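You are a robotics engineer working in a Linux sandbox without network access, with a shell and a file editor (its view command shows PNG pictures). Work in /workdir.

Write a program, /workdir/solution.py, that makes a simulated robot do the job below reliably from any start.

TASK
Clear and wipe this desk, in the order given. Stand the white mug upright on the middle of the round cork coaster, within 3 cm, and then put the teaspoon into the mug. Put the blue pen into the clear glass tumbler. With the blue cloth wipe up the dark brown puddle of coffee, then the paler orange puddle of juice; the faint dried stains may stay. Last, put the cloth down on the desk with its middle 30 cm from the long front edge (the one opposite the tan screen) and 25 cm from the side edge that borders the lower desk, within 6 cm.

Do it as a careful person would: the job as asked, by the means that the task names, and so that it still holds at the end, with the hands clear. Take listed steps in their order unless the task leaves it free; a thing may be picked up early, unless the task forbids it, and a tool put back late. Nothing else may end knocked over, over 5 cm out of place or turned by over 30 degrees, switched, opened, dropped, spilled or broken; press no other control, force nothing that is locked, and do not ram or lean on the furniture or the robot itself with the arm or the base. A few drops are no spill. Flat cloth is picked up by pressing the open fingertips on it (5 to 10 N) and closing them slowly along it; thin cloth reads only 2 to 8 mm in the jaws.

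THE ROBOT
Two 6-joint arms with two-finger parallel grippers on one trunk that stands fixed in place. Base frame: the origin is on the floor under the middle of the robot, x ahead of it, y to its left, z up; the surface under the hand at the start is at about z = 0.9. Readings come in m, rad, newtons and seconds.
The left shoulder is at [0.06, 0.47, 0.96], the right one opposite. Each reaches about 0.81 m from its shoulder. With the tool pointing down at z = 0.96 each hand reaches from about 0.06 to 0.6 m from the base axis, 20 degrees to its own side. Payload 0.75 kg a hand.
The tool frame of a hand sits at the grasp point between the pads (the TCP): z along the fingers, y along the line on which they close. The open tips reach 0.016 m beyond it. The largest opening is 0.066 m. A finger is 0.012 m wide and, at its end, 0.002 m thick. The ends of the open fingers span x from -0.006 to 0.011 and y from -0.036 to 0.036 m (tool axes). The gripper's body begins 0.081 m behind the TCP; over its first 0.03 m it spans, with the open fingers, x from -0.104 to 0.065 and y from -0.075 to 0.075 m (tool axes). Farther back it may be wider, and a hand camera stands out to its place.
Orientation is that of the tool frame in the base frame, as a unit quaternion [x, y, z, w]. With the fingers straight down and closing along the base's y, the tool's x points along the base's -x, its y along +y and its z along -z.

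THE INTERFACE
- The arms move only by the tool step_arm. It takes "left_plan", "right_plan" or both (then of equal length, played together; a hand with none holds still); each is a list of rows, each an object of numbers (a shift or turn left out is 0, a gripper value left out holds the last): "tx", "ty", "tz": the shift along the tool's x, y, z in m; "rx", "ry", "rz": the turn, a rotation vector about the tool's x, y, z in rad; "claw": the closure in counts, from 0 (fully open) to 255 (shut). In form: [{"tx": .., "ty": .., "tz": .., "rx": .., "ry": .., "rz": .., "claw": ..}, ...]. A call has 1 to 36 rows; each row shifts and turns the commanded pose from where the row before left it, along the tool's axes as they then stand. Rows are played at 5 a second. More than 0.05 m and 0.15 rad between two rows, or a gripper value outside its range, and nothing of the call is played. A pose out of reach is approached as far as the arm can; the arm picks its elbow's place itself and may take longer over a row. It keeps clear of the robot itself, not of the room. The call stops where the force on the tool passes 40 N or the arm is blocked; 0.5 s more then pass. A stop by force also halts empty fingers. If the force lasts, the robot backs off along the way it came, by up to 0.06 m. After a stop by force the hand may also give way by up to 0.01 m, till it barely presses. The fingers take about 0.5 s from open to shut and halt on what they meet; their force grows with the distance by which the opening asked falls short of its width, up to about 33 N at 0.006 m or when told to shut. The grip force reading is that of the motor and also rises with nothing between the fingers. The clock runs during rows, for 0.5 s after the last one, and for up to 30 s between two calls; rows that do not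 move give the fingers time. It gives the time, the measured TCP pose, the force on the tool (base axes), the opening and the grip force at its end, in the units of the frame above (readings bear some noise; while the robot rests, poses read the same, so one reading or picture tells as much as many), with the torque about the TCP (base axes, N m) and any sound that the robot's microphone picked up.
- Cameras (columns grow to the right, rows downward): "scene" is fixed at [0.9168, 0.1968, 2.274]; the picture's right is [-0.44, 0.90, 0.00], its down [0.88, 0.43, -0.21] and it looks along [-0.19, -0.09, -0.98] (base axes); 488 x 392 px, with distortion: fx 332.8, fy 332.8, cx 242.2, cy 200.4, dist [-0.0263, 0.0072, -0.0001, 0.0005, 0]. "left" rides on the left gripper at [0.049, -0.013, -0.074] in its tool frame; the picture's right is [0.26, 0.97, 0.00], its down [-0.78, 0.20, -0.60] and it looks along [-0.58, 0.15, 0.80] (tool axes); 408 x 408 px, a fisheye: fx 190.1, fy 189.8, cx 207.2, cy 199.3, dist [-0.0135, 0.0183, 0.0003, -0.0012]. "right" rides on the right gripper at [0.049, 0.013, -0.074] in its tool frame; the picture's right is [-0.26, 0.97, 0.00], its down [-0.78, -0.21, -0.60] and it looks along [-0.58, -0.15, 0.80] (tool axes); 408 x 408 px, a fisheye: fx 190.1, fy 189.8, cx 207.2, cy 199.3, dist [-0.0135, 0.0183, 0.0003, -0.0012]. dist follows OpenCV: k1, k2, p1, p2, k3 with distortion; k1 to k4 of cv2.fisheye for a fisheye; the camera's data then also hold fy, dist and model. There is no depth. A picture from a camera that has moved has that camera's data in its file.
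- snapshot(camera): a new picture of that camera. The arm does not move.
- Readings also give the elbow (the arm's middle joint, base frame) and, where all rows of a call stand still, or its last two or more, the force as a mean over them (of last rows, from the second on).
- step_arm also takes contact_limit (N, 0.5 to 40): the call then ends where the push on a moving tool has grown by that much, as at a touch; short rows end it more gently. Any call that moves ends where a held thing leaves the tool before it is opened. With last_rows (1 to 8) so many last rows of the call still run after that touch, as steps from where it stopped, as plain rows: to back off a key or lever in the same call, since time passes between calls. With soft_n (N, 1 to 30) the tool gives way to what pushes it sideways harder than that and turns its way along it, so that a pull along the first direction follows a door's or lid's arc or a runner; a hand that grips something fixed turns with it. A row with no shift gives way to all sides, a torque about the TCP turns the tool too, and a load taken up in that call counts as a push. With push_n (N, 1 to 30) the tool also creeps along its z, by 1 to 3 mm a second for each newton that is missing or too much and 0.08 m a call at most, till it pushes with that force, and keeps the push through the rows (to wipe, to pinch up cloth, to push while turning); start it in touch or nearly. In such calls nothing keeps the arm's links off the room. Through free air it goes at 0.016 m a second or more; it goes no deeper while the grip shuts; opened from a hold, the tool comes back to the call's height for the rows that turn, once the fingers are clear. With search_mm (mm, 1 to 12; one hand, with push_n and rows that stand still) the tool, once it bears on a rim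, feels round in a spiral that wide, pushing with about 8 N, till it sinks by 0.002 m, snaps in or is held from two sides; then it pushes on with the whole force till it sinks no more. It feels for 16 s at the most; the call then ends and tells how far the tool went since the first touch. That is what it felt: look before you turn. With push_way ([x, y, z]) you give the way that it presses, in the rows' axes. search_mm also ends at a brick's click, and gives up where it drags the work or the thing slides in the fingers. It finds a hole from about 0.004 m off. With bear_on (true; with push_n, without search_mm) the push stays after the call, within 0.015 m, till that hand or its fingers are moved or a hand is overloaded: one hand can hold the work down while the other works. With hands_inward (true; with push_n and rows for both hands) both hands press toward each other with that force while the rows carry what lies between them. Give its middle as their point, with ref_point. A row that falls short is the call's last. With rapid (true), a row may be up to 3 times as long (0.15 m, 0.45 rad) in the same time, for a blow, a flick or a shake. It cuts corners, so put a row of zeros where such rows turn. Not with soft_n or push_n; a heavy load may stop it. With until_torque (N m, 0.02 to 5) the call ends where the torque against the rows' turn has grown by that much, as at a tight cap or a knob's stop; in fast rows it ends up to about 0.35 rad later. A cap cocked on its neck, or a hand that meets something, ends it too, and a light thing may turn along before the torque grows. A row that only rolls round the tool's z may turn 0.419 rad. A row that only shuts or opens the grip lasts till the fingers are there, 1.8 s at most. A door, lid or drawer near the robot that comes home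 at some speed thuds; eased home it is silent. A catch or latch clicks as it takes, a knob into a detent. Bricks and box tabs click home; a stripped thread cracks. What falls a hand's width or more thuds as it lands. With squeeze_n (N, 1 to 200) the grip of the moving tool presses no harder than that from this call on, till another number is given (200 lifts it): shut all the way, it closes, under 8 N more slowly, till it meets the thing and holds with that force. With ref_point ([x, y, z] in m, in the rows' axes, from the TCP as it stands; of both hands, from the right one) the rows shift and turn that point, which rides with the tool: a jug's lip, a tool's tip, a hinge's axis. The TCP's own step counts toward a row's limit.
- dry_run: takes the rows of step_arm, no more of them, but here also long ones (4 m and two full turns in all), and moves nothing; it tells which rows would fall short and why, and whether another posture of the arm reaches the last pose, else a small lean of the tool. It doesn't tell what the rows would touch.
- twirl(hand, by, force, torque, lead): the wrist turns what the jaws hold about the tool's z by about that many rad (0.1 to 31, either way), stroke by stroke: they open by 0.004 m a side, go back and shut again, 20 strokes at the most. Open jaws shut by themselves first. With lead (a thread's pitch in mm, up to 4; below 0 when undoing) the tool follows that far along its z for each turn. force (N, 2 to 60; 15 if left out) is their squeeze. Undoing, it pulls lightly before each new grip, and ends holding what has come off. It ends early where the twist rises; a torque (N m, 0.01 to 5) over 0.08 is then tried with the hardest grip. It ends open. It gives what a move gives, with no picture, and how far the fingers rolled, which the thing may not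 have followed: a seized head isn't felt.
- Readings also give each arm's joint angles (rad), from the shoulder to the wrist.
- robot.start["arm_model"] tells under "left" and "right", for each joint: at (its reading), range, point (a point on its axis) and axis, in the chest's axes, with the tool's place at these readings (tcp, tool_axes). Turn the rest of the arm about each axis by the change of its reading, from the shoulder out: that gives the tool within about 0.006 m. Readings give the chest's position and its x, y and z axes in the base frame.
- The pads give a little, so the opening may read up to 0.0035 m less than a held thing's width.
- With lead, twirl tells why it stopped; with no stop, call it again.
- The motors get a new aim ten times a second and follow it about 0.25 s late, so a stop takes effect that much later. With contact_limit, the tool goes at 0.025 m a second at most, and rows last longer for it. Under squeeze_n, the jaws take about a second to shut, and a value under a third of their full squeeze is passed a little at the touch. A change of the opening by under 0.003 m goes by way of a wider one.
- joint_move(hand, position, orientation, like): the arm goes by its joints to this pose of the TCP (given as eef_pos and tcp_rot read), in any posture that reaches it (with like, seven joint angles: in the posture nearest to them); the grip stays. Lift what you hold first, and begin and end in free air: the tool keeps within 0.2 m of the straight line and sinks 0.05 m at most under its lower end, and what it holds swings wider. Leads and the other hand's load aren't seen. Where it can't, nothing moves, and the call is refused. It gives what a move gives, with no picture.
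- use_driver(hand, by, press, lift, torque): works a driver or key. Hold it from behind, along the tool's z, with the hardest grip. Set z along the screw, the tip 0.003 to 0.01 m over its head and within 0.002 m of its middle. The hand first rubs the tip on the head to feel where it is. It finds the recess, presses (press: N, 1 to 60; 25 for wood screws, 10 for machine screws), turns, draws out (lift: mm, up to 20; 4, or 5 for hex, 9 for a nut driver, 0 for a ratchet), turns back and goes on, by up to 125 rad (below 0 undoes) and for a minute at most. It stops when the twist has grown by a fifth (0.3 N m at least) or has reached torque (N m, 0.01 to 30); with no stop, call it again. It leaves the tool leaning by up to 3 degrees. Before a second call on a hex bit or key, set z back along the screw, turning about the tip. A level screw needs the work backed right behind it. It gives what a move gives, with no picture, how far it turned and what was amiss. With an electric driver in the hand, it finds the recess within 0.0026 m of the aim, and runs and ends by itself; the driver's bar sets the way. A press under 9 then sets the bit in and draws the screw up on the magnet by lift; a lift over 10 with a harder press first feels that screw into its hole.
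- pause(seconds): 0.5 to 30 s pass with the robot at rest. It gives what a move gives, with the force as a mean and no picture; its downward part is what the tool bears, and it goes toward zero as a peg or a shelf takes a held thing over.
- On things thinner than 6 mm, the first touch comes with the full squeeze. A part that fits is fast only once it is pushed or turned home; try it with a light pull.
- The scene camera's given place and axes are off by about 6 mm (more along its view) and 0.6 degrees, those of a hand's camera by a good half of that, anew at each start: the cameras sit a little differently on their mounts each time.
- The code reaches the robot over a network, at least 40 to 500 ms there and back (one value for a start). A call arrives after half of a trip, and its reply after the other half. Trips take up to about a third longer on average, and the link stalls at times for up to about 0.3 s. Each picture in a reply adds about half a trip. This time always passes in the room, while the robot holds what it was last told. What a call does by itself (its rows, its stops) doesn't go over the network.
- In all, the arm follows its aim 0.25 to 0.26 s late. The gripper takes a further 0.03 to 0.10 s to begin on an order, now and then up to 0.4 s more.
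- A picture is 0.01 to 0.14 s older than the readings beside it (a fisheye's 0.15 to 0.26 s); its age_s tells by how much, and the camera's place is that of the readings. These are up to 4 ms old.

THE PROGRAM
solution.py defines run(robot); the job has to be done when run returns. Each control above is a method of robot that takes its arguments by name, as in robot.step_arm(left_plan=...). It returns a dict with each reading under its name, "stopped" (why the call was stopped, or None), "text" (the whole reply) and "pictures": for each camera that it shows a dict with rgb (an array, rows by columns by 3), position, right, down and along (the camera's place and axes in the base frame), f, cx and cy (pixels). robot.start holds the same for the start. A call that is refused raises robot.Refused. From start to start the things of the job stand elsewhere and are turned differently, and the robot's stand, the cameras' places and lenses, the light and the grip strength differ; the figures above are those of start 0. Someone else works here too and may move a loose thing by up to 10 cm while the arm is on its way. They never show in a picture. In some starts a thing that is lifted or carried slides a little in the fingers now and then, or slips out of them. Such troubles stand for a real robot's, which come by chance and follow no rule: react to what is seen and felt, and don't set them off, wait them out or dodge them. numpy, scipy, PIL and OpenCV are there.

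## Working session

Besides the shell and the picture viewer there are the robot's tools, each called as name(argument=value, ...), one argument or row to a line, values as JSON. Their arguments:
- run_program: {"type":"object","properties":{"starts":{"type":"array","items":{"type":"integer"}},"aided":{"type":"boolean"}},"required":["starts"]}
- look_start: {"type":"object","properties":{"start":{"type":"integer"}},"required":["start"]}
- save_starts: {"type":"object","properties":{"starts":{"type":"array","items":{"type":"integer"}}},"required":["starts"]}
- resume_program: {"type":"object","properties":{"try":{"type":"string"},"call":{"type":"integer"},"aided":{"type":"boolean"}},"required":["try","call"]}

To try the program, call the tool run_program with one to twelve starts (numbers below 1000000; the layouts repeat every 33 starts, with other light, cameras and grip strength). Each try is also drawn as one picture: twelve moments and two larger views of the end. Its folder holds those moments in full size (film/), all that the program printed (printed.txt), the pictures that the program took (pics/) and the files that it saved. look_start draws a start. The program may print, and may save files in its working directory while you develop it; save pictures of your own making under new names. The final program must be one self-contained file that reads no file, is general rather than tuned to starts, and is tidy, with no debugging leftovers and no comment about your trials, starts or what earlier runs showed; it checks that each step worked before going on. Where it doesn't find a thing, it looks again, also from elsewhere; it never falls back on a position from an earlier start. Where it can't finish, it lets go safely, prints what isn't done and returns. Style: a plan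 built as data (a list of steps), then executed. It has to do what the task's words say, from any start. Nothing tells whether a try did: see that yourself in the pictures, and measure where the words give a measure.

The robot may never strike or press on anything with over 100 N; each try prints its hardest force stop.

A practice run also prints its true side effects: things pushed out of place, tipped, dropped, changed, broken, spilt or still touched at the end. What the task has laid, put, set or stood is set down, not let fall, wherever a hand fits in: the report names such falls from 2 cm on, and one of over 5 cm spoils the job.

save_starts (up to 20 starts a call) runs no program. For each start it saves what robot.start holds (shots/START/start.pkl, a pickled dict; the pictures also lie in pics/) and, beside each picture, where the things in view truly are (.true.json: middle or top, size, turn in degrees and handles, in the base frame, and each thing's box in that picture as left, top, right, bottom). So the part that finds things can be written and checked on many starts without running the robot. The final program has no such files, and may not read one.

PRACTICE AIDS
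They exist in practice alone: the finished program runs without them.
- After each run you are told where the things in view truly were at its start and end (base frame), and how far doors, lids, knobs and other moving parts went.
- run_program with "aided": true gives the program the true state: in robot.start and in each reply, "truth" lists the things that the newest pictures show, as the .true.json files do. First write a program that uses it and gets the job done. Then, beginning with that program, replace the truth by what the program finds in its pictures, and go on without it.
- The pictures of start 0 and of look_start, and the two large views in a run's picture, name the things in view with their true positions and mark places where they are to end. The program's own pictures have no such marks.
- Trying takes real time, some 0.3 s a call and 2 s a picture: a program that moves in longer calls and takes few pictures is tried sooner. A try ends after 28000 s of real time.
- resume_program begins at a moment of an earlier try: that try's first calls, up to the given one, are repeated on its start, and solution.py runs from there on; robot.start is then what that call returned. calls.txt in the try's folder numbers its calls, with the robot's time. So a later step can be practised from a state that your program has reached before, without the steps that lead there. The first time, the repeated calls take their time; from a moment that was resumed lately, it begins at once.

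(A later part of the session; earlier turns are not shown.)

```bash
cd /workdir && cat src/k_skills.py
```

```text
# ---------------------------------------------------------------------------------------------
# Handling things
# ---------------------------------------------------------------------------------------------
HELD_GAPS = {"mug": (0.002, 0.02), "tumbler": (0.0004, 0.02), "spoon": (0.001, 0.02), "pen": (0.004, 0.02),
             "cloth": (0.002, 0.05)}


def hover(name, grip):
    """The tool's pose from which it comes down on a thing."""
    return grip.grasp.moved(CLOTH_LIFT * UP) if name == "cloth" else backed_off(grip.grasp)


def lifted(name, grip):
    return raised(grip.side, grip.rest, grip.lift) if name in CUPS else hover(name, grip)


def doubt(cell, name):
    """A thing does not show from close by: have the desk looked at afresh, unless that has been
    done for this reason in the present step and has shown it at the same place again."""
    known, doubted = cell.things[name], cell.doubted.get(name)
    if not (doubted and same_place(name, doubted, known)):
        cell.doubted[name] = known
        raise Setback(f"the {name} does not show where it was")


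def mind_cups(cell, cups):
    """See that these cups, which the hand has to pass, still stand where they were."""
    for name in cups:
        known, seen = cell.things[name], cell.glance(name)
        if seen is not known and (seen or cell.scene_view().at(cup_points(known))[1].all()):
            doubt(cell, name)


def reach_for(cell, name, plan, planned=None):
    """Plan a grip, bring the hand over the thing and see that it is still there. Near a cup the
    hand first stops high enough to clear it."""
    for _ in range(3):
        grip, planned = planned or plan(), None
        if grip is None:
            raise Setback(f"no way to take the {name} was found")
        cell.grip, over = grip, hover(name, grip)
        cell.park(*(arm for arm in cell.arms.values() if arm is not cell.arm))
        cups = [cup for cup in CUPS if cup != name and cup in cell.things and norm(cell.things[cup].xy - over.p[:2]) < 0.25]
        high = raised(grip.side, over, max(DESK_Z + LOOSE_HEIGHT - over.p[2], 0.0))
        stops = [high] if cups and cell.arm.pose.p[2] > high.p[2] + 0.02 and \
            np.isfinite(strain(cell.room(), grip.side, [high, over], grip.gap)) else []
        for stop in (*stops, over):
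            cell.travel(cell.arm, joints_for(grip.side, stop), grip.gap)
            mind_cups(cell, cups)
        known, seen = cell.things[name], cell.glance(name)
        if seen is known:
            return grip
        if not (seen and in_line(name, seen, known)):
            break
        cell.things[name] = seen
    doubt(cell, name)
    return grip


def take(cell, name, steps=4):
    """Shut the jaws on a thing and lift it."""
    cell.arm.grip(0.0, steps)
    cell.bear(name)
    if holds(cell):
        del cell.things[name]
        cell.arm.glide(lifted(name, cell.grip), 0.05)
    check_hold(cell)


def take_by_rim(cell, name):
    arm, grip = cell.arm, cell.grip
    arm.glide(grip.grasp, 0.06)
    if 0.003 < norm(arm.pose.p - grip.grasp.p) < 0.012:
        arm.glide(grip.grasp, 0.03)
    if arm.pose.p[2] > grip.grasp.p[2] + 0.011:
        raise Setback(f"the fingers did not get over the {name}'s rim")
    take(cell, name)


def holds(cell):
    least, most = HELD_GAPS[cell.load]
    return least < cell.arm.gap < most


def check_hold(cell):
    if not holds(cell):
        raise Setback(f"the {cell.load} is not in the hand")
    if cell.load == "mug":
        steady_mug(cell)


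def steady_mug(cell):
    """See how the mug hangs in the fingers. While its foot is too low, bring it level and up again."""
    arm, grip = cell.arm, cell.grip
    for _ in range(4):
        seen = held_mug(cell.hand_view(arm), arm.pose, arm.pose @ grip.held)
        if seen is not None:
            grip.held = arm.pose.inverse() @ seen
        low = DESK_Z + grip.lift - arm.pose.apply(cell.load_points())[:, 2].min()
        if low < 0.006:
            break
        level = upright(replace(cell.carried(), base=DESK_Z + grip.lift)) @ grip.held.inverse()
        arm.reach_first(level, raised(grip.side, arm.pose, low))


def carry(cell, end):
    """Take the load to this pose of the tool: a mug or a cloth over the desk, no higher than it takes."""
    arm, room, load, start = cell.arm, cell.room(), cell.load_points(), cell.arm.pose
    across = at_height(leftward(unit((end.p - start.p)[:2])), 0)
    middle = start.moved((end.p - start.p) / 2, turn_of(end.R @ start.R.T) / 2)
    detours = sorted(product((0, 0.012, 0.03, 0.1, 0.14), (0, 0.03, -0.03, 0.06, -0.06, 0.1, -0.1)),
                     key=lambda detour: 6 * detour[0] + abs(detour[1]))
    for rise, aside in detours if cell.load not in STICKS else ():
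        corners = start, start.moved(rise * UP), middle.moved(rise * UP + aside * across), end.moved(rise * UP), end
        legs = [arm.line(a, b) for a, b in zip(corners, corners[1:])]
        if all(leg is not None for leg in legs) and (not aside or cell.desk.inset(corners[2].p[:2]) > 0.07):
            clear = [room.clearance(arm.side, q, arm.gap, load, touching=True) for q in np.vstack(legs)]
            if min(clear) > min(0.018, clear[0], clear[-1]) - 0.003:
                arm.follow(np.vstack(legs), 0.1, rest=1)
                break
    else:
        cell.travel(arm, joints_for(arm.side, end), speed=0.15)
    check_hold(cell)


def short_of(cell, over, distance):
    """A pose so far short of the goal, which may show from there beside the load; else the goal itself."""
    way = at_height(cell.arm.pose.p - over.p, 0)
    short = over.moved(min(distance, norm(way)) * unit(way)) if cell.load == "mug" else backed_off(over, distance, 0.0)
    return short if np.isfinite(strain(cell.room(), cell.grip.side, [short], cell.arm.gap, cell.load_points())) else over


def bring_to(cell, name, plan):
    """Carry the load over the thing of that name, in short stages at the end and with a look after
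    each, and again if it shows elsewhere. Gives the tool's poses over it and down at it."""
    def delivery():
        cost, poses = plan(cell.room(), cell.grip, cell.things[name])
        if not np.isfinite(cost):
            raise Setback(f"the {cell.load}, as it is held, cannot be brought to the {name}")
        return poses

    for _ in range(4):
        known, seen = cell.things[name], None
        for distance in (0.1, 0.065, 0.033, 0.0) if cell.load == "mug" else (0.06, 0.0):
            carry(cell, short_of(cell, delivery()[0], distance))
            seen = cell.glance(name) or seen
            if seen and seen is not known:
                break
        if seen is None:
            doubt(cell, name)
        if seen is None or seen is known:
            return delivery()
        cell.things[name] = seen
        if cell.load == "mug" and abs(norm(seen.xy - cell.carried().xy) - MUG_RADIUS - COASTER_RADIUS) < 0.01:
            cell.grip.lift += 0.005
            steady_mug(cell)
    raise Setback(f"the {name} does not stay in its place")


def lower(cell, down, way=-UP, ease=True):
    """Bring the hand down till it or its load meets something."""
    cell.arm.glide(down.moved(-0.012 * way), 0.05)
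    if (down.p - cell.arm.pose.p) @ way > 0.03:
        raise Setback("something is in the way of the hand")
    return cell.arm.touch(down, way, ease)


def slide(cell, poses, speed):
    """Go through these poses, pressing on the desk as the hand does at the first."""
    arm = cell.arm
    pressed = (forward(arm.side, arm.aim).p[2] - poses[0].p[2]) * UP
    legs = [arm.line(a.moved(pressed), b.moved(pressed)) for a, b in zip(poses, poses[1:])]
    if any(leg is None for leg in legs):
        raise Setback(f"the {arm.side} arm cannot reach that far")
    arm.follow(np.vstack(legs), speed, free=False)


def let_go(cell, gap, back, up):
    """Open the jaws and draw the hand back and up."""
    arm = cell.arm
    arm.grip(gap, 4)
    if cell.load in (*CUPS, *STICKS) and cell.load not in cell.in_cups:
        cell.things[cell.load] = cell.carried()
    cell.bear(None)
    arm.withdraw(up * UP - back * arm.pose.R[:, 2], -0.05 * arm.pose.R[:, 2], up * UP)
    arm.withdraw(0.03 * (UP - arm.pose.R[:, 2]), -0.04 * arm.pose.R[:, 2])


def set_down(cell, over, down):
    carry(cell, over)
    lower(cell, down)
    let_go(cell, cell.grip.gap, 0.03, 0.04)


def recover(cell):
    """Come to rest after a setback: put back what is held, open the hand and draw it clear."""
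    if cell.grip is None:
        return
    arm = cell.arm
    if norm(arm.pose.p - cell.grip.grasp.p) < 0.04:
        cell.misses.append(cell.grip.grasp)
    if cell.load and holds(cell):
        lowest = arm.pose.apply(cell.load_points())[:, 2].min()
        upright_stick = cell.load in STICKS and abs((arm.pose @ cell.grip.held).R[2, 0]) > 0.7
        rise = DESK_Z + (MUG_HEIGHT + 0.03 if upright_stick else 0.018) - lowest
        if rise > 0.005:
            arm.withdraw(rise * UP)
        set_down(cell, lifted(cell.load, cell.grip), cell.grip.rest)
    elif cell.load or arm.pose.p[2] < DESK_Z + LOOSE_HEIGHT:
        let_go(cell, max(arm.gap, cell.grip.gap), 0.03, 0.04)


# ---------------------------------------------------------------------------------------------
# The steps of the job, and how each is checked. A check gives None where it cannot tell.
# ---------------------------------------------------------------------------------------------
def stand_mug(cell):
    reach_for(cell, "mug", lambda: plan_mug(cell.room("mug"), cell.things["mug"], cell.things["coaster"]))
    take_by_rim(cell, "mug")
    over, down = bring_to(cell, "coaster", stand_on)
    if not lower(cell, down, unit(down.p - over.p)):
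        raise Setback("the mug did not come to stand")
    let_go(cell, MUG_GAP, 0.03, 0.04)
    cell.survey()


def mug_stands(cell):
    if {"mug", "coaster"} <= set(cell.things):
        mug, coaster = cell.things["mug"], cell.things["coaster"]
        off = norm(mug.xy + 0.006 * heading(mug.angle) - coaster.xy)
        if not 0.018 < off < 0.027:
            return off <= 0.018
    return None


def put_into(name, cup, cell):
    """Put a stick into its cup, or else do what has to come first: stand the tumbler aside where
    it bars the way, bring the stick to lie where it is easy to take, put the tumbler back."""
    def plan(*without):
        room, then = cell.room(name, *without), cell.things | {"tumbler": cell.vacated or cell.things["tumbler"]}
        return plan_stick(room, Room(cell.desk, then, (name,), cell.misses) if cell.vacated or without else room, then[name],
                          then[cup], name == "pen", free_spots(cell.desk, cell.things, name, cell.vacated))

    def hopeless(grip):
        return grip is None or grip.cost > HOPELESS

    if cell.vacated and norm(cell.things["tumbler"].xy - cell.vacated.xy) < 0.025:
        cell.vacated = None
    grip = plan()
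    if not cell.vacated and hopeless(grip) and not hopeless(plan("tumbler")):
        if places := places_aside(cell.desk, cell.things, name):
            return shift_tumbler(cell, places)
    if not (cell.vacated and (grip is None or grip.purpose == "insert")):
        grip = reach_for(cell, name, plan, grip)
    if cell.vacated and (grip is None or grip.purpose == "insert"):
        return shift_tumbler(cell, [(0.0, cell.vacated.xy)])
    lower(cell, grip.grasp, ease=grip.purpose != "nudge")
    if grip.purpose == "nudge":
        slide(cell, (grip.grasp, *grip.delivery), 0.04)
        let_go(cell, 0.0, 0.0, 0.04)
    elif grip.purpose == "relay":
        take(cell, name)
        set_down(cell, *grip.delivery)
    else:
        take(cell, name)
        return insert(cell, name, cup)
    cell.survey()


def shift_tumbler(cell, places):
    grip = reach_for(cell, "tumbler", lambda: plan_shift(cell.room("tumbler"), cell.things["tumbler"], places))
    cell.vacated = cell.vacated or cell.things["tumbler"]
    take_by_rim(cell, "tumbler")
    set_down(cell, *grip.delivery)
    cell.survey()


def insert(cell, name, cup):
    """Stand the held stick in the cup. Whether it was let go or has slipped, see where it is then."""
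    before = cell.scene
    try:
        over, down = bring_to(cell, cup, insert_into)
        lower(cell, down, unit(down.p - over.p))
    except Setback as trouble:
        if holds(cell):
            raise
        print(f"On the way to the {cup}: {trouble}")
    delivered = holds(cell)
    cell.in_cups[name], cell.things[cup].filled = cup, True
    let_go(cell, 0.03, 0.05, 0.02)
    cell.survey()
    astray = find_things(cell.scene, cell.desk, [name], cell.cups | cell.things).get(name)
    shows_inside = change_at(before, cell.scene, cell.cups[cup]) > 6e-5
    if not (shows_inside and not (astray and astray.score > 0.55) or delivered and not astray):
        del cell.in_cups[name]
        cell.cups[cup].filled = False
        cell.note(cell.scene)


def stands_in(name, cell):
    return name in cell.in_cups


def hold_cloth(cell):
    """Pinch the cloth up across its middle, unless it is in the hand."""
    if cell.load != "cloth":
        grip = reach_for(cell, "cloth", lambda: plan_cloth(cell.room("cloth"), cell.things, cell.desk.cloth_place))
        if not lower(cell, grip.grasp, ease=False):
            raise Setback("the fingers did not meet the cloth")
        take(cell, "cloth", 10)
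    return cell.arm


def wipe(name, cell):
    arm = hold_cloth(cell)
    cost, poses = scrub_over(cell.room(), cell.grip, cell.things, name)
    if not np.isfinite(cost):
        raise Setback(f"no way to wipe the {name} was found")
    carry(cell, poses[0])
    if not lower(cell, poses[1], ease=False):
        raise Setback("the cloth did not meet the desk")
    slide(cell, poses[1:], 0.06)
    aside = poses[0].moved(0.05 * unit(poses[1].p - poses[2].p) + 0.03 * UP)
    arm.glide(poses[-1].moved(CLOTH_LIFT * UP), 0.1)
    check_hold(cell)
    for lookout in (aside, lifted("cloth", cell.grip), cell.grip.delivery[0]):
        if np.isfinite(strain(cell.room(), arm.side, [lookout], arm.gap, cell.load_points())):
            carry(cell, lookout)
        if (dry := is_dry(cell.puddles[name], [cell.scene_view(), cell.hand_view(arm)])) is not None:
            break
    if dry is not False:
        cell.wiped.add(name)
        del cell.things[name]


def is_dry(puddle, views):
    """Whether no wet patch is left at or around a puddle's place; None if that place is hidden."""
    grid = Grid.around(puddle.xy, 0.06, 0.002)
    shown, wet = np.zeros((2, *grid.xy.shape[:2]), bool)
    for view in views:
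        tone, seen = view.top(grid)
        seen &= ~morph(tone[..., 1] < -0.15, cv2.MORPH_DILATE, 2) & (grid.distance(puddle.xy) < 0.06)
        shown |= seen
        wet |= seen & (blur(tone[..., 1], 1.5) > 0.1) & (tone[..., 0] > -1.3)
    if wet.sum() * grid.cell ** 2 > 2e-4:
        return False
    return True if shown[grid.distance(puddle.xy) < 0.035].mean() > 0.8 else None


def is_wiped(name, cell):
    return name in cell.wiped


def lay_cloth(cell):
    arm = hold_cloth(cell)
    cost, poses = lay_at(cell.room(), cell.grip, cell.things, cell.desk.cloth_place)
    if not np.isfinite(cost):
        raise Setback("no way to lay the cloth down was found")
    carry(cell, poses[0])
    arm.glide(poses[1].moved(0.006 * UP), 0.06)
    let_go(cell, CLOTH_RELEASE_GAP, 0.05, 0.015)
    cell.survey()
    cell.wiped -= {name for name, puddle in cell.puddles.items() if is_dry(puddle, [cell.scene]) is False}
    cell.note(cell.scene)


def cloth_lies(cell):
    if cell.load == "cloth" or len(cell.wiped) < len(PUDDLES):
        return False
    return norm(cell.things["cloth"].xy - cell.desk.cloth_place) < 0.045 if "cloth" in cell.things else None
```

```bash
cd /workdir && cat src/j_cell.py src/l_plan.py src/f_arm.py
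```

```text
# ---------------------------------------------------------------------------------------------
# The robot with what it knows of the desk
# ---------------------------------------------------------------------------------------------
FOLDED = np.array([0.0, -0.55, 1.5, 0.0, 2.0, 0.0])
LOADS = {"mug": MUG_LOAD, "tumbler": GLASS_LOAD, "spoon": STICK_LOAD, "pen": STICK_LOAD, "cloth": CLOTH_LOAD}
CUPS, STICKS = ("mug", "tumbler"), ("spoon", "pen")
SAME_PLACE = 0.012


class Cell:
    """`things` holds what the latest pictures show on the desk, `cups` where the cups showed last;
    `load` names what `grip` holds; `vacated` is the tumbler at its own place while it stands aside."""

    def __init__(self, robot):
        self.robot = robot
        self.arms = {side: Arm(robot, side) for side in SHOULDER}
        self.calibration = Calibration(self.arms, View(robot.start["pictures"]["scene"]).pose)
        self.desk, self.scene, self.things, self.cups = None, None, {}, {}
        self.load, self.grip, self.vacated, self.prepared = None, None, None, False
        self.puddles, self.wiped, self.in_cups, self.doubted, self.misses = {}, set(), {}, {}, []

    @property
    def arm(self):
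        """The arm that is at work."""
        return self.arms[self.grip.side]

    def bear(self, name):
        self.load, self.arm.weight = name, WEIGHTS.get(name, 0.0)

    def room(self, *without):
        return Room(self.desk, self.cups | self.things, (*without, self.load), self.misses)

    def load_points(self):
        return self.grip.held.apply(LOADS[self.load]) if self.load else None

    def scene_view(self):
        view = View(self.robot.snapshot(camera="scene")["pictures"]["scene"])
        view.pose = self.calibration.scene_pose()
        for arm in self.arms.values():
            hide_arm(view, arm.side, arm.q, arm.gap)
        return self.finish(view)

    def hand_view(self, arm, margin=5):
        view = View(self.robot.snapshot(camera=arm.side)["pictures"][arm.side])
        view.pose = arm.pose @ arm.mount
        hide_own_hand(view, arm.pose, arm.gap, margin)
        return self.finish(view)

    def finish(self, view):
        if self.load in STICKS:
            view.hide(self.arm.pose.apply(with_edges(self.load_points())), 8 if view.fisheye else 1)
        return view.balance(self.desk)

    def carried(self):
        """The thing in the hand, where it is now."""
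        pose = self.arm.pose @ self.grip.held
        return Thing(pose.p[:2], bearing(pose.R[:, 0]), base=pose.p[2])

    def travel(self, arm, q, gap=None, speed=0.22):
        path = self.room().route(arm.side, arm.q, q, max(arm.gap, gap or 0), self.load_points())
        arm.follow(path[1:], speed, gap, rest=1)

    def parking(self, side):
        """The folded posture that hides the least of the work from the scene camera."""
        eye = self.calibration.scene_pose().p
        spots = self.desk.place(*np.meshgrid(np.arange(-0.05, 0.9, 0.05), np.arange(-0.03, 0.36, 0.05)))

        def hidden(q):
            elbow, wrist, tool = chain(side, q)
            parts = np.vstack([np.linspace(elbow, wrist, 4), tool.apply([(0, 0, -0.1), (0, 0, 0)])])
            shadows = eye[:2] + (parts - eye)[:, :2] * ((DESK_Z - eye[2]) / (parts[:, 2:] - eye[2]))
            apart = np.linalg.norm(spots.reshape(-1, 1, 2) - shadows, axis=-1).min(1)
            return ramp(apart, 0.2, 0.08).sum() + 0.5 * abs(q[0] - 0.4)

        return min((np.r_[swing, FOLDED[1:]] for swing in np.arange(-1.0, 1.7, 0.2)), key=hidden)

    def park(self, *arms):
        for arm in arms or sorted(self.arms.values(), key=lambda arm: arm.pose.p[2]):
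            q = self.parking(arm.side)
            if np.abs(arm.q - q).max() > 0.25:
                self.travel(arm, q)

    def map_desk(self):
        self.scene.pose = self.calibration.scene_pose()
        desk = find_desk(self.scene)
        if desk is not None and (desk.corner_seen or not (self.desk and self.desk.corner_seen)):
            self.desk = desk
        if self.desk is not None:
            self.things, self.puddles = {}, {}
            self.note(self.scene.balance(self.desk))
        return self.desk is not None

    def note(self, view):
        """Add what a picture shows of the things that are not yet found."""
        gone = {*self.things, *self.in_cups, self.load, "puddles" if len(self.puddles) == 2 else None}
        self.things |= {name: puddle for name, puddle in self.puddles.items() if name not in self.wiped}
        found = find_things(view, self.desk, [name for name in SOUGHT if name not in gone], self.things)
        self.things = found | self.things
        self.puddles |= {name: self.things[name] for name in PUDDLES if name in self.things}
        self.cups |= {name: self.things[name] for name in CUPS if name in self.things}
        for name, cup in self.cups.items():
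            cup.filled = name in self.in_cups.values()

    def survey(self):
        """Fold the arms away and look at the whole desk afresh."""
        self.park()
        self.scene, self.things = self.scene_view(), {}
        self.note(self.scene)

    def search(self, names):
        """Look for missing things again, with the arms elsewhere and through the hands' cameras."""
        self.note(self.scene_view())
        for arm in self.arms.values():
            for q in self.sighting_postures(arm, landmarks(self.desk, self.things), 4):
                if set(names) <= set(self.things):
                    break
                self.travel(arm, q, FULL_GAP)
                self.note(self.scene_view())
                self.note(self.hand_view(arm))
            self.park(arm)

    def glance(self, name):
        """A thing as it shows now, at or near its known place; None if it does not show."""
        known = self.things[name]
        others = {key: thing for key, thing in self.things.items() if key != name and
                  {key, name} != {"mug", "coaster"}}
        if self.load == "mug":
            others["mug"] = self.carried()
        elsewhere = None
        for look in (partial(self.hand_view, self.arm), self.scene_view):
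            seen = find_things(look(), self.desk, [name], others, known).get(name)
            if seen and (same_place(name, seen, known) or in_line(name, seen, known) and seen.score < known.score - 0.05):
                return known
            elsewhere = elsewhere or seen
            if seen and in_line(name, seen, known):
                break
        return elsewhere and replace(elsewhere, base=known.base, filled=known.filled)

    def sighting_postures(self, arm, outlines, count=6):
        """Varied postures from which the hand's camera sees much of the outlines."""
        points, _, kinds, _ = outlines
        swing = MIRROR[arm.side] * bearing(points.mean(0) - SHOULDER[arm.side])
        room, options = self.room(), []
        for q in np.random.default_rng(0).uniform((swing - 0.9, -0.6, 0.7, -0.9, 0.8, -1.7),
                                                  (swing + 0.9, 0.6, 2.2, 0.9, 2.0, 1.7), (2500, 6)):
            tool = forward(arm.side, q)
            if 1.08 < tool.p[2] < 1.24 and room.clearance(arm.side, q, FULL_GAP) > 0.07:
                rays = tool.inverse().apply(points) - arm.mount.p
                length = np.linalg.norm(rays, axis=1)
                shown = (rays @ unit((-0.1, 0, 1)) > 0.87 * length) * ramp(length, 0.75, 0.3)
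                options.append((np.sqrt(np.bincount(kinds, shown, 3)) @ (1.5, 1, 0.5), q))
        good = [q for _, q in sorted(options, key=lambda option: -option[0])[:60]]
        chosen = good[:1]
        while 0 < len(chosen) < count:
            chosen.append(max(good, key=lambda q: min(norm((q - c) * (2, 2, 1, 1, 1.5, 0.5)) for c in chosen)))
        return chosen

    def calibrate(self, arm):
        outlines, shots = landmarks(self.desk, self.things), []
        postures = self.sighting_postures(arm, outlines)
        while postures:
            postures.sort(key=lambda q: np.abs(q - arm.q).sum())
            self.travel(arm, postures.pop(0), FULL_GAP)
            shots.append((arm.reading, self.hand_view(arm, 10)))
        if shots:
            self.calibration.sight_fingers(arm.side, [view for _, view in shots], arm.gap)
            for reading, view in shots:
                self.calibration.sight(arm.side, reading, view, outlines, 8)
            self.calibration.solve()
            self.map_desk()
            self.park(arm)

    def find_the_desk(self):
        """Map the desk, swinging the folded arms about as long as it does not show."""
        for swing in (None, 0.9, -0.3, 0.3, 1.5, -0.9):
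            for arm in self.arms.values() if swing else ():
                arm.follow([np.r_[arm.q[0], FOLDED[1:]], np.r_[swing, FOLDED[1:]]], rest=1)
            self.scene = self.scene_view()
            if self.map_desk():
                return
        raise Setback("the desk is not in sight")

    def prepare(self):
        """Find the desk, and calibrate the cameras and the arms against each other."""
        self.find_the_desk()
        self.park()
        self.find_the_desk()
        for arm in sorted(self.arms.values(), key=lambda arm: norm(SHOULDER[arm.side][:2] - self.desk.corner)):
            self.calibrate(arm)
        self.survey()
        self.prepared = True


def same_place(name, seen, known):
    turned = abs(wrap(2 * (seen.angle - known.angle))) / 2 if name in (*STICKS, "cloth") else 0.0
    return norm(seen.xy - known.xy) < SAME_PLACE * (2 if name == "cloth" else 1) and turned < 0.25


def in_line(name, seen, known):
    """Whether a stick shows where it was taken to be, but for a small shift along its length."""
    along = np.clip((seen.xy - known.xy) @ heading(known.angle), -0.03, 0.03)
    return name in STICKS and same_place(name, replace(seen, xy=seen.xy - along * heading(known.angle)), known)


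# ---------------------------------------------------------------------------------------------
# The plan
# ---------------------------------------------------------------------------------------------
@dataclass(frozen=True)
class Step:
    words: str
    needs: tuple
    act: object
    check: object


PLAN = [
    Step("find the desk and calibrate", (), Cell.prepare, lambda cell: cell.prepared),
    Step("stand the mug on the coaster", ("mug", "coaster"), stand_mug, mug_stands),
    Step("put the teaspoon into the mug", ("spoon", "mug", "tumbler"),
         partial(put_into, "spoon", "mug"), partial(stands_in, "spoon")),
    Step("put the pen into the tumbler", ("pen", "tumbler"),
         partial(put_into, "pen", "tumbler"), partial(stands_in, "pen")),
    Step("wipe up the coffee", ("cloth", "coffee"), partial(wipe, "coffee"), partial(is_wiped, "coffee")),
    Step("wipe up the juice", ("cloth", "juice"), partial(wipe, "juice"), partial(is_wiped, "juice")),
    Step("lay the cloth down at its place", ("cloth",), lay_cloth, cloth_lies),
]
ATTEMPTS = 12


def come_to_rest(cell):
    """Let go of everything safely, fold the arms away and look at the desk."""
    for _ in range(4):
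        try:
            recover(cell)
            return cell.desk and cell.survey()
        except (Setback, cell.robot.Refused) as trouble:
            print(f"While letting go: {trouble}")


def execute(cell, plan):
    """Always work on the first step that is not seen to be done. Gives the steps left undone."""
    done, tries = {}, Counter()
    while True:
        done |= {step: verdict for step in plan if (verdict := step.check(cell)) is not None}
        undone = [step for step in plan if not done.get(step)]
        if not undone or tries[undone[0]] == ATTEMPTS:
            return undone
        step = undone[0]
        tries[step] += 1
        missing = [name for name in step.needs if name not in cell.things and name != cell.load]
        try:
            if cell.load and (missing or cell.load != "cloth" or "cloth" not in step.needs):
                come_to_rest(cell)
            elif missing:
                cell.search(missing)
            else:
                step.act(cell)
                cell.doubted.clear()
        except (Setback, cell.robot.Refused) as trouble:
            print(f"While trying to {step.words}: {trouble}")
            come_to_rest(cell)


def run(robot):
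    cell = Cell(robot)
    undone = execute(cell, PLAN)
    if undone:
        come_to_rest(cell)
        print("Not done: " + "; ".join(step.words for step in undone))
    else:
        print("The desk is cleared and wiped.")
# ---------------------------------------------------------------------------------------------
# Moving an arm
# ---------------------------------------------------------------------------------------------
STRETCHED = 0.85


class Setback(Exception):
    """A step did not work out; the desk has to be looked at again."""


class Rubbing(Setback):
    """A stop by force on a stretched arm, where the joints' friction alone can read that high."""


def joint_lag(q, rising, weight):
    """How far each joint's reading stays from its command after moving up or down its scale,
    by friction and under the weight (N) in the hand."""
    own = 4.4 * np.sin(q[1] + UPPER_ARM_KINK) + 4.2 * np.sin(q[1] + q[2])
    extra = weight * (UPPER_ARM * np.sin(q[1] + UPPER_ARM_KINK) + FOREARM * np.sin(q[1] + q[2]) +
                      HAND * np.sin(q[1] + q[2] + q[4]))
    when_rising = np.array([-0.002, 0.002 + 0.0055 * extra, -0.002 + 0.001 * weight, -0.004, -0.002, -0.003])
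    when_falling = np.array([0.003, 0.006 + 0.0047 * own + 0.01 * extra, 0.012 + 0.001 * weight, 0.003, 0.005, 0.003])
    return np.where(rising, when_rising, when_falling)


class Arm:
    """One arm. Poses and joint angles given to it are true ones: it takes off the calibrated
    joint offsets and leads each joint by what friction will hold back."""

    def __init__(self, robot, side):
        self.robot, self.side = robot, side
        self.offsets = np.zeros(6)
        self.take(robot.start)
        self.command = forward(side, self.reading)
        self.mount = self.command.inverse() @ View(robot.start["pictures"][side]).pose
        self.rising = np.ones(6, bool)
        self.trim = np.zeros((2, 6))
        self.lead = np.zeros(6)
        self.weight = 0.0
        self.in_step = self.rubs = False
        self.aim = self.q

    def take(self, reply):
        self.reading = np.delete(np.array(reply[f"{self.side}_joint angles"], float), 2)
        self.gap = reply[f"{self.side}_finger_gap"]
        self.force = np.array(reply.get(f"{self.side}_mean force") or reply[f"{self.side}_contact_force"])

    @property
    def q(self):
        return self.reading + self.offsets

    @property
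    def pose(self):
        return forward(self.side, self.q)

    def heed(self, reply):
        self.take(reply)
        why = reply["stopped"] or ("out of reach" if "out of reach" in reply["text"] else None)
        if why:
            self.in_step = False
            kind = Rubbing if "force" in why and self.q[2] < STRETCHED else Setback
            raise kind(f"the {self.side} arm stopped: {why}")

    def send(self, rows):
        for first in range(0, len(rows), 36):
            self.heed(self.robot.step_arm(**{f"{self.side}_plan": rows[first:first + 36]}))

    def command_joints(self, order):
        self.command, self.in_step = forward(self.side, order), True
        self.heed(self.robot.joint_move(hand=self.side, position=self.command.p.tolist(),
                                        orientation=Rotation.from_matrix(self.command.R).as_quat().tolist(),
                                        like=np.insert(order, 2, 0.0).tolist()))

    def relax(self):
        """Command the arm to where it is: it presses no more, and its command is known."""
        self.lead, self.aim = np.zeros(6), self.q
        self.command_joints(self.reading)

    def rows_to(self, target):
        """Rows that take the command to this pose."""
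        step = self.command.inverse() @ target
        turn = turn_of(step.R)
        count = int(max(norm(step.p) / 0.049, norm(turn) / 0.148)) + 1
        self.command = target
        return [dict(zip(("tx", "ty", "tz", "rx", "ry", "rz"), map(float, (
            *rotation(turn * i / count).T @ step.p / count, *turn / count)))) for i in range(count)]

    def paced(self, path, speed):
        """Waypoints along a path, one for each row, with a soft start and end."""
        poses = [forward(self.side, q) for q in path]
        effort = np.cumsum([0] + [max(norm(b.p - a.p), 0.33 * norm(turn_of(a.R.T @ b.R))) + 1e-9
                                  for a, b in zip(poses, poses[1:])])
        count = int(np.ceil(effort[-1] / (speed * 0.2)))
        pace = np.minimum(np.minimum(np.arange(count + 2), np.arange(count + 2)[::-1]) + 1, 3.0) \
            if count > 2 else np.ones(count)
        marks = np.cumsum(pace) / pace.sum() * effort[-1]
        return np.stack([np.interp(marks, effort, column) for column in path.T], 1)

    def follow(self, path, speed=0.2, gap=None, free=True, rest=0):
        """Move along joint waypoints. `free` says that the tool touches nothing at the end."""
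        if not self.in_step:
            self.relax()
        turning_point = self.q if free else self.aim
        waypoints = self.paced(np.vstack([turning_point, path]), speed)
        orders, asked = [], np.zeros(6, bool)
        for q in waypoints:
            moved = np.abs(q - turning_point) > 0.003
            self.rising = np.where(moved, q > turning_point, self.rising)
            turning_point, asked = np.where(moved, q, turning_point), asked | moved
            lag = joint_lag(q, self.rising, self.weight) + np.where(self.rising, *self.trim)
            self.lead = np.where(asked, -lag, self.lead)
            orders.append(np.clip(q - self.offsets + self.lead, JOINT_MIN - 0.01, JOINT_MAX))
        self.aim = waypoints[-1]
        self.play(waypoints, orders, gap, rest)
        if free:
            for row, direction in zip(self.trim, (self.rising, ~self.rising)):
                row += 0.7 * np.clip(self.q - self.aim, -0.015, 0.015) * (asked & direction)
            self.trim = np.clip(self.trim, -0.03, 0.03)

    def play(self, waypoints, orders, gap, rest):
        """Send joint commands as rows. Once rubbing has stopped this arm, it makes its stretched
        moves in short joint moves, and the tool has to keep up with each."""
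        first = 0
        if not (self.rubs and waypoints[:, 2].min() < STRETCHED):
            rows = [row for order in orders for row in self.rows_to(forward(self.side, order))]
            if gap is not None:
                rows[0]["claw"] = claw_for(gap)
            with suppress(Rubbing):
                return self.send(rows + [{"tx": 0.0}] * rest)
            self.rubs, first = True, np.abs(waypoints - self.q).sum(1).argmin()
        if gap is not None and abs(gap - self.gap) > 0.002:
            self.grip(gap)
        for q, order in zip(waypoints[first:], orders[first:]):
            for _ in range(4):
                with suppress(Rubbing):
                    self.command_joints(order)
                    break
            if norm(self.pose.p - forward(self.side, q).p) > 0.03:
                self.relax()
                raise Setback(f"the {self.side} arm is blocked")

    def line(self, start, end):
        """Joint waypoints of a straight move; None where it leaves the reach."""
        turn = turn_of(end.R @ start.R.T)
        count = int(max(norm(end.p - start.p) / 0.01, norm(turn) / 0.05)) + 1
        path = [joints_for(self.side, start.moved((end.p - start.p) * s, turn * s))
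                for s in np.arange(1, count + 1) / count]
        return None if any(q is None or not within_limits(q) for q in path) else np.array(path)

    def glide(self, end, speed=0.1, gap=None, free=True, rest=0):
        """Move in a straight line."""
        path = self.line(self.pose if free else forward(self.side, self.aim), end)
        if path is None:
            raise Setback(f"the {self.side} arm cannot reach that far")
        self.follow(path, speed, gap, free, rest)

    def reach_first(self, *poses):
        """Move in a straight line to the first of these poses that is within reach."""
        for pose in poses:
            path = self.line(self.pose, pose)
            if path is not None:
                return self.follow(path, 0.07)

    def withdraw(self, *shifts):
        self.reach_first(*map(self.pose.moved, shifts))

    def touch(self, pose, way=-UP, ease=True):
        """Go to a pose and on along the way, till the tool no longer follows or is pushed back.
        Tells whether it has met something; `ease` then takes the push off again."""
        friction = max(-self.force @ way, 6.5)
        for beyond in np.arange(0, 0.034, 0.003):
            before = self.pose.p
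            self.glide(pose.moved(beyond * way), 0.03, free=False)
            short = (pose.p - self.pose.p) @ way + beyond
            stalled = (self.pose.p - before) @ way < 0.0012 and short > 0.004
            if stalled or (short > 0.0015 and -self.force @ way > friction + 6):
                if ease:
                    self.relax()
                return True
        return False

    def grip(self, gap, steps=1):
        """Open or shut the jaws to this gap, in so many rows; go on from where a stop leaves them."""
        for _ in range(steps + 1):
            claws = np.linspace(claw_for(self.gap), claw_for(gap), steps + 1)[1:]
            with suppress(Setback):
                return self.send([{"claw": int(round(c))} for c in claws] + [{"tx": 0.0}] * 2)
            steps = max(steps // 2, 1)
        raise Setback(f"the {self.side} jaws do not move as told")


def claw_for(gap):
    return int(np.clip(round(255 * (1 - gap / FULL_GAP)), 0, 255))


def within_limits(q, margin=0.0):
    return bool(np.all(q >= JOINT_MIN + margin * np.array([1, 1, 0.2, 1, 1, 1])) and
                np.all(q <= JOINT_MAX - margin * np.array([1, 0.2, 1, 1, 0.5, 1])))
```

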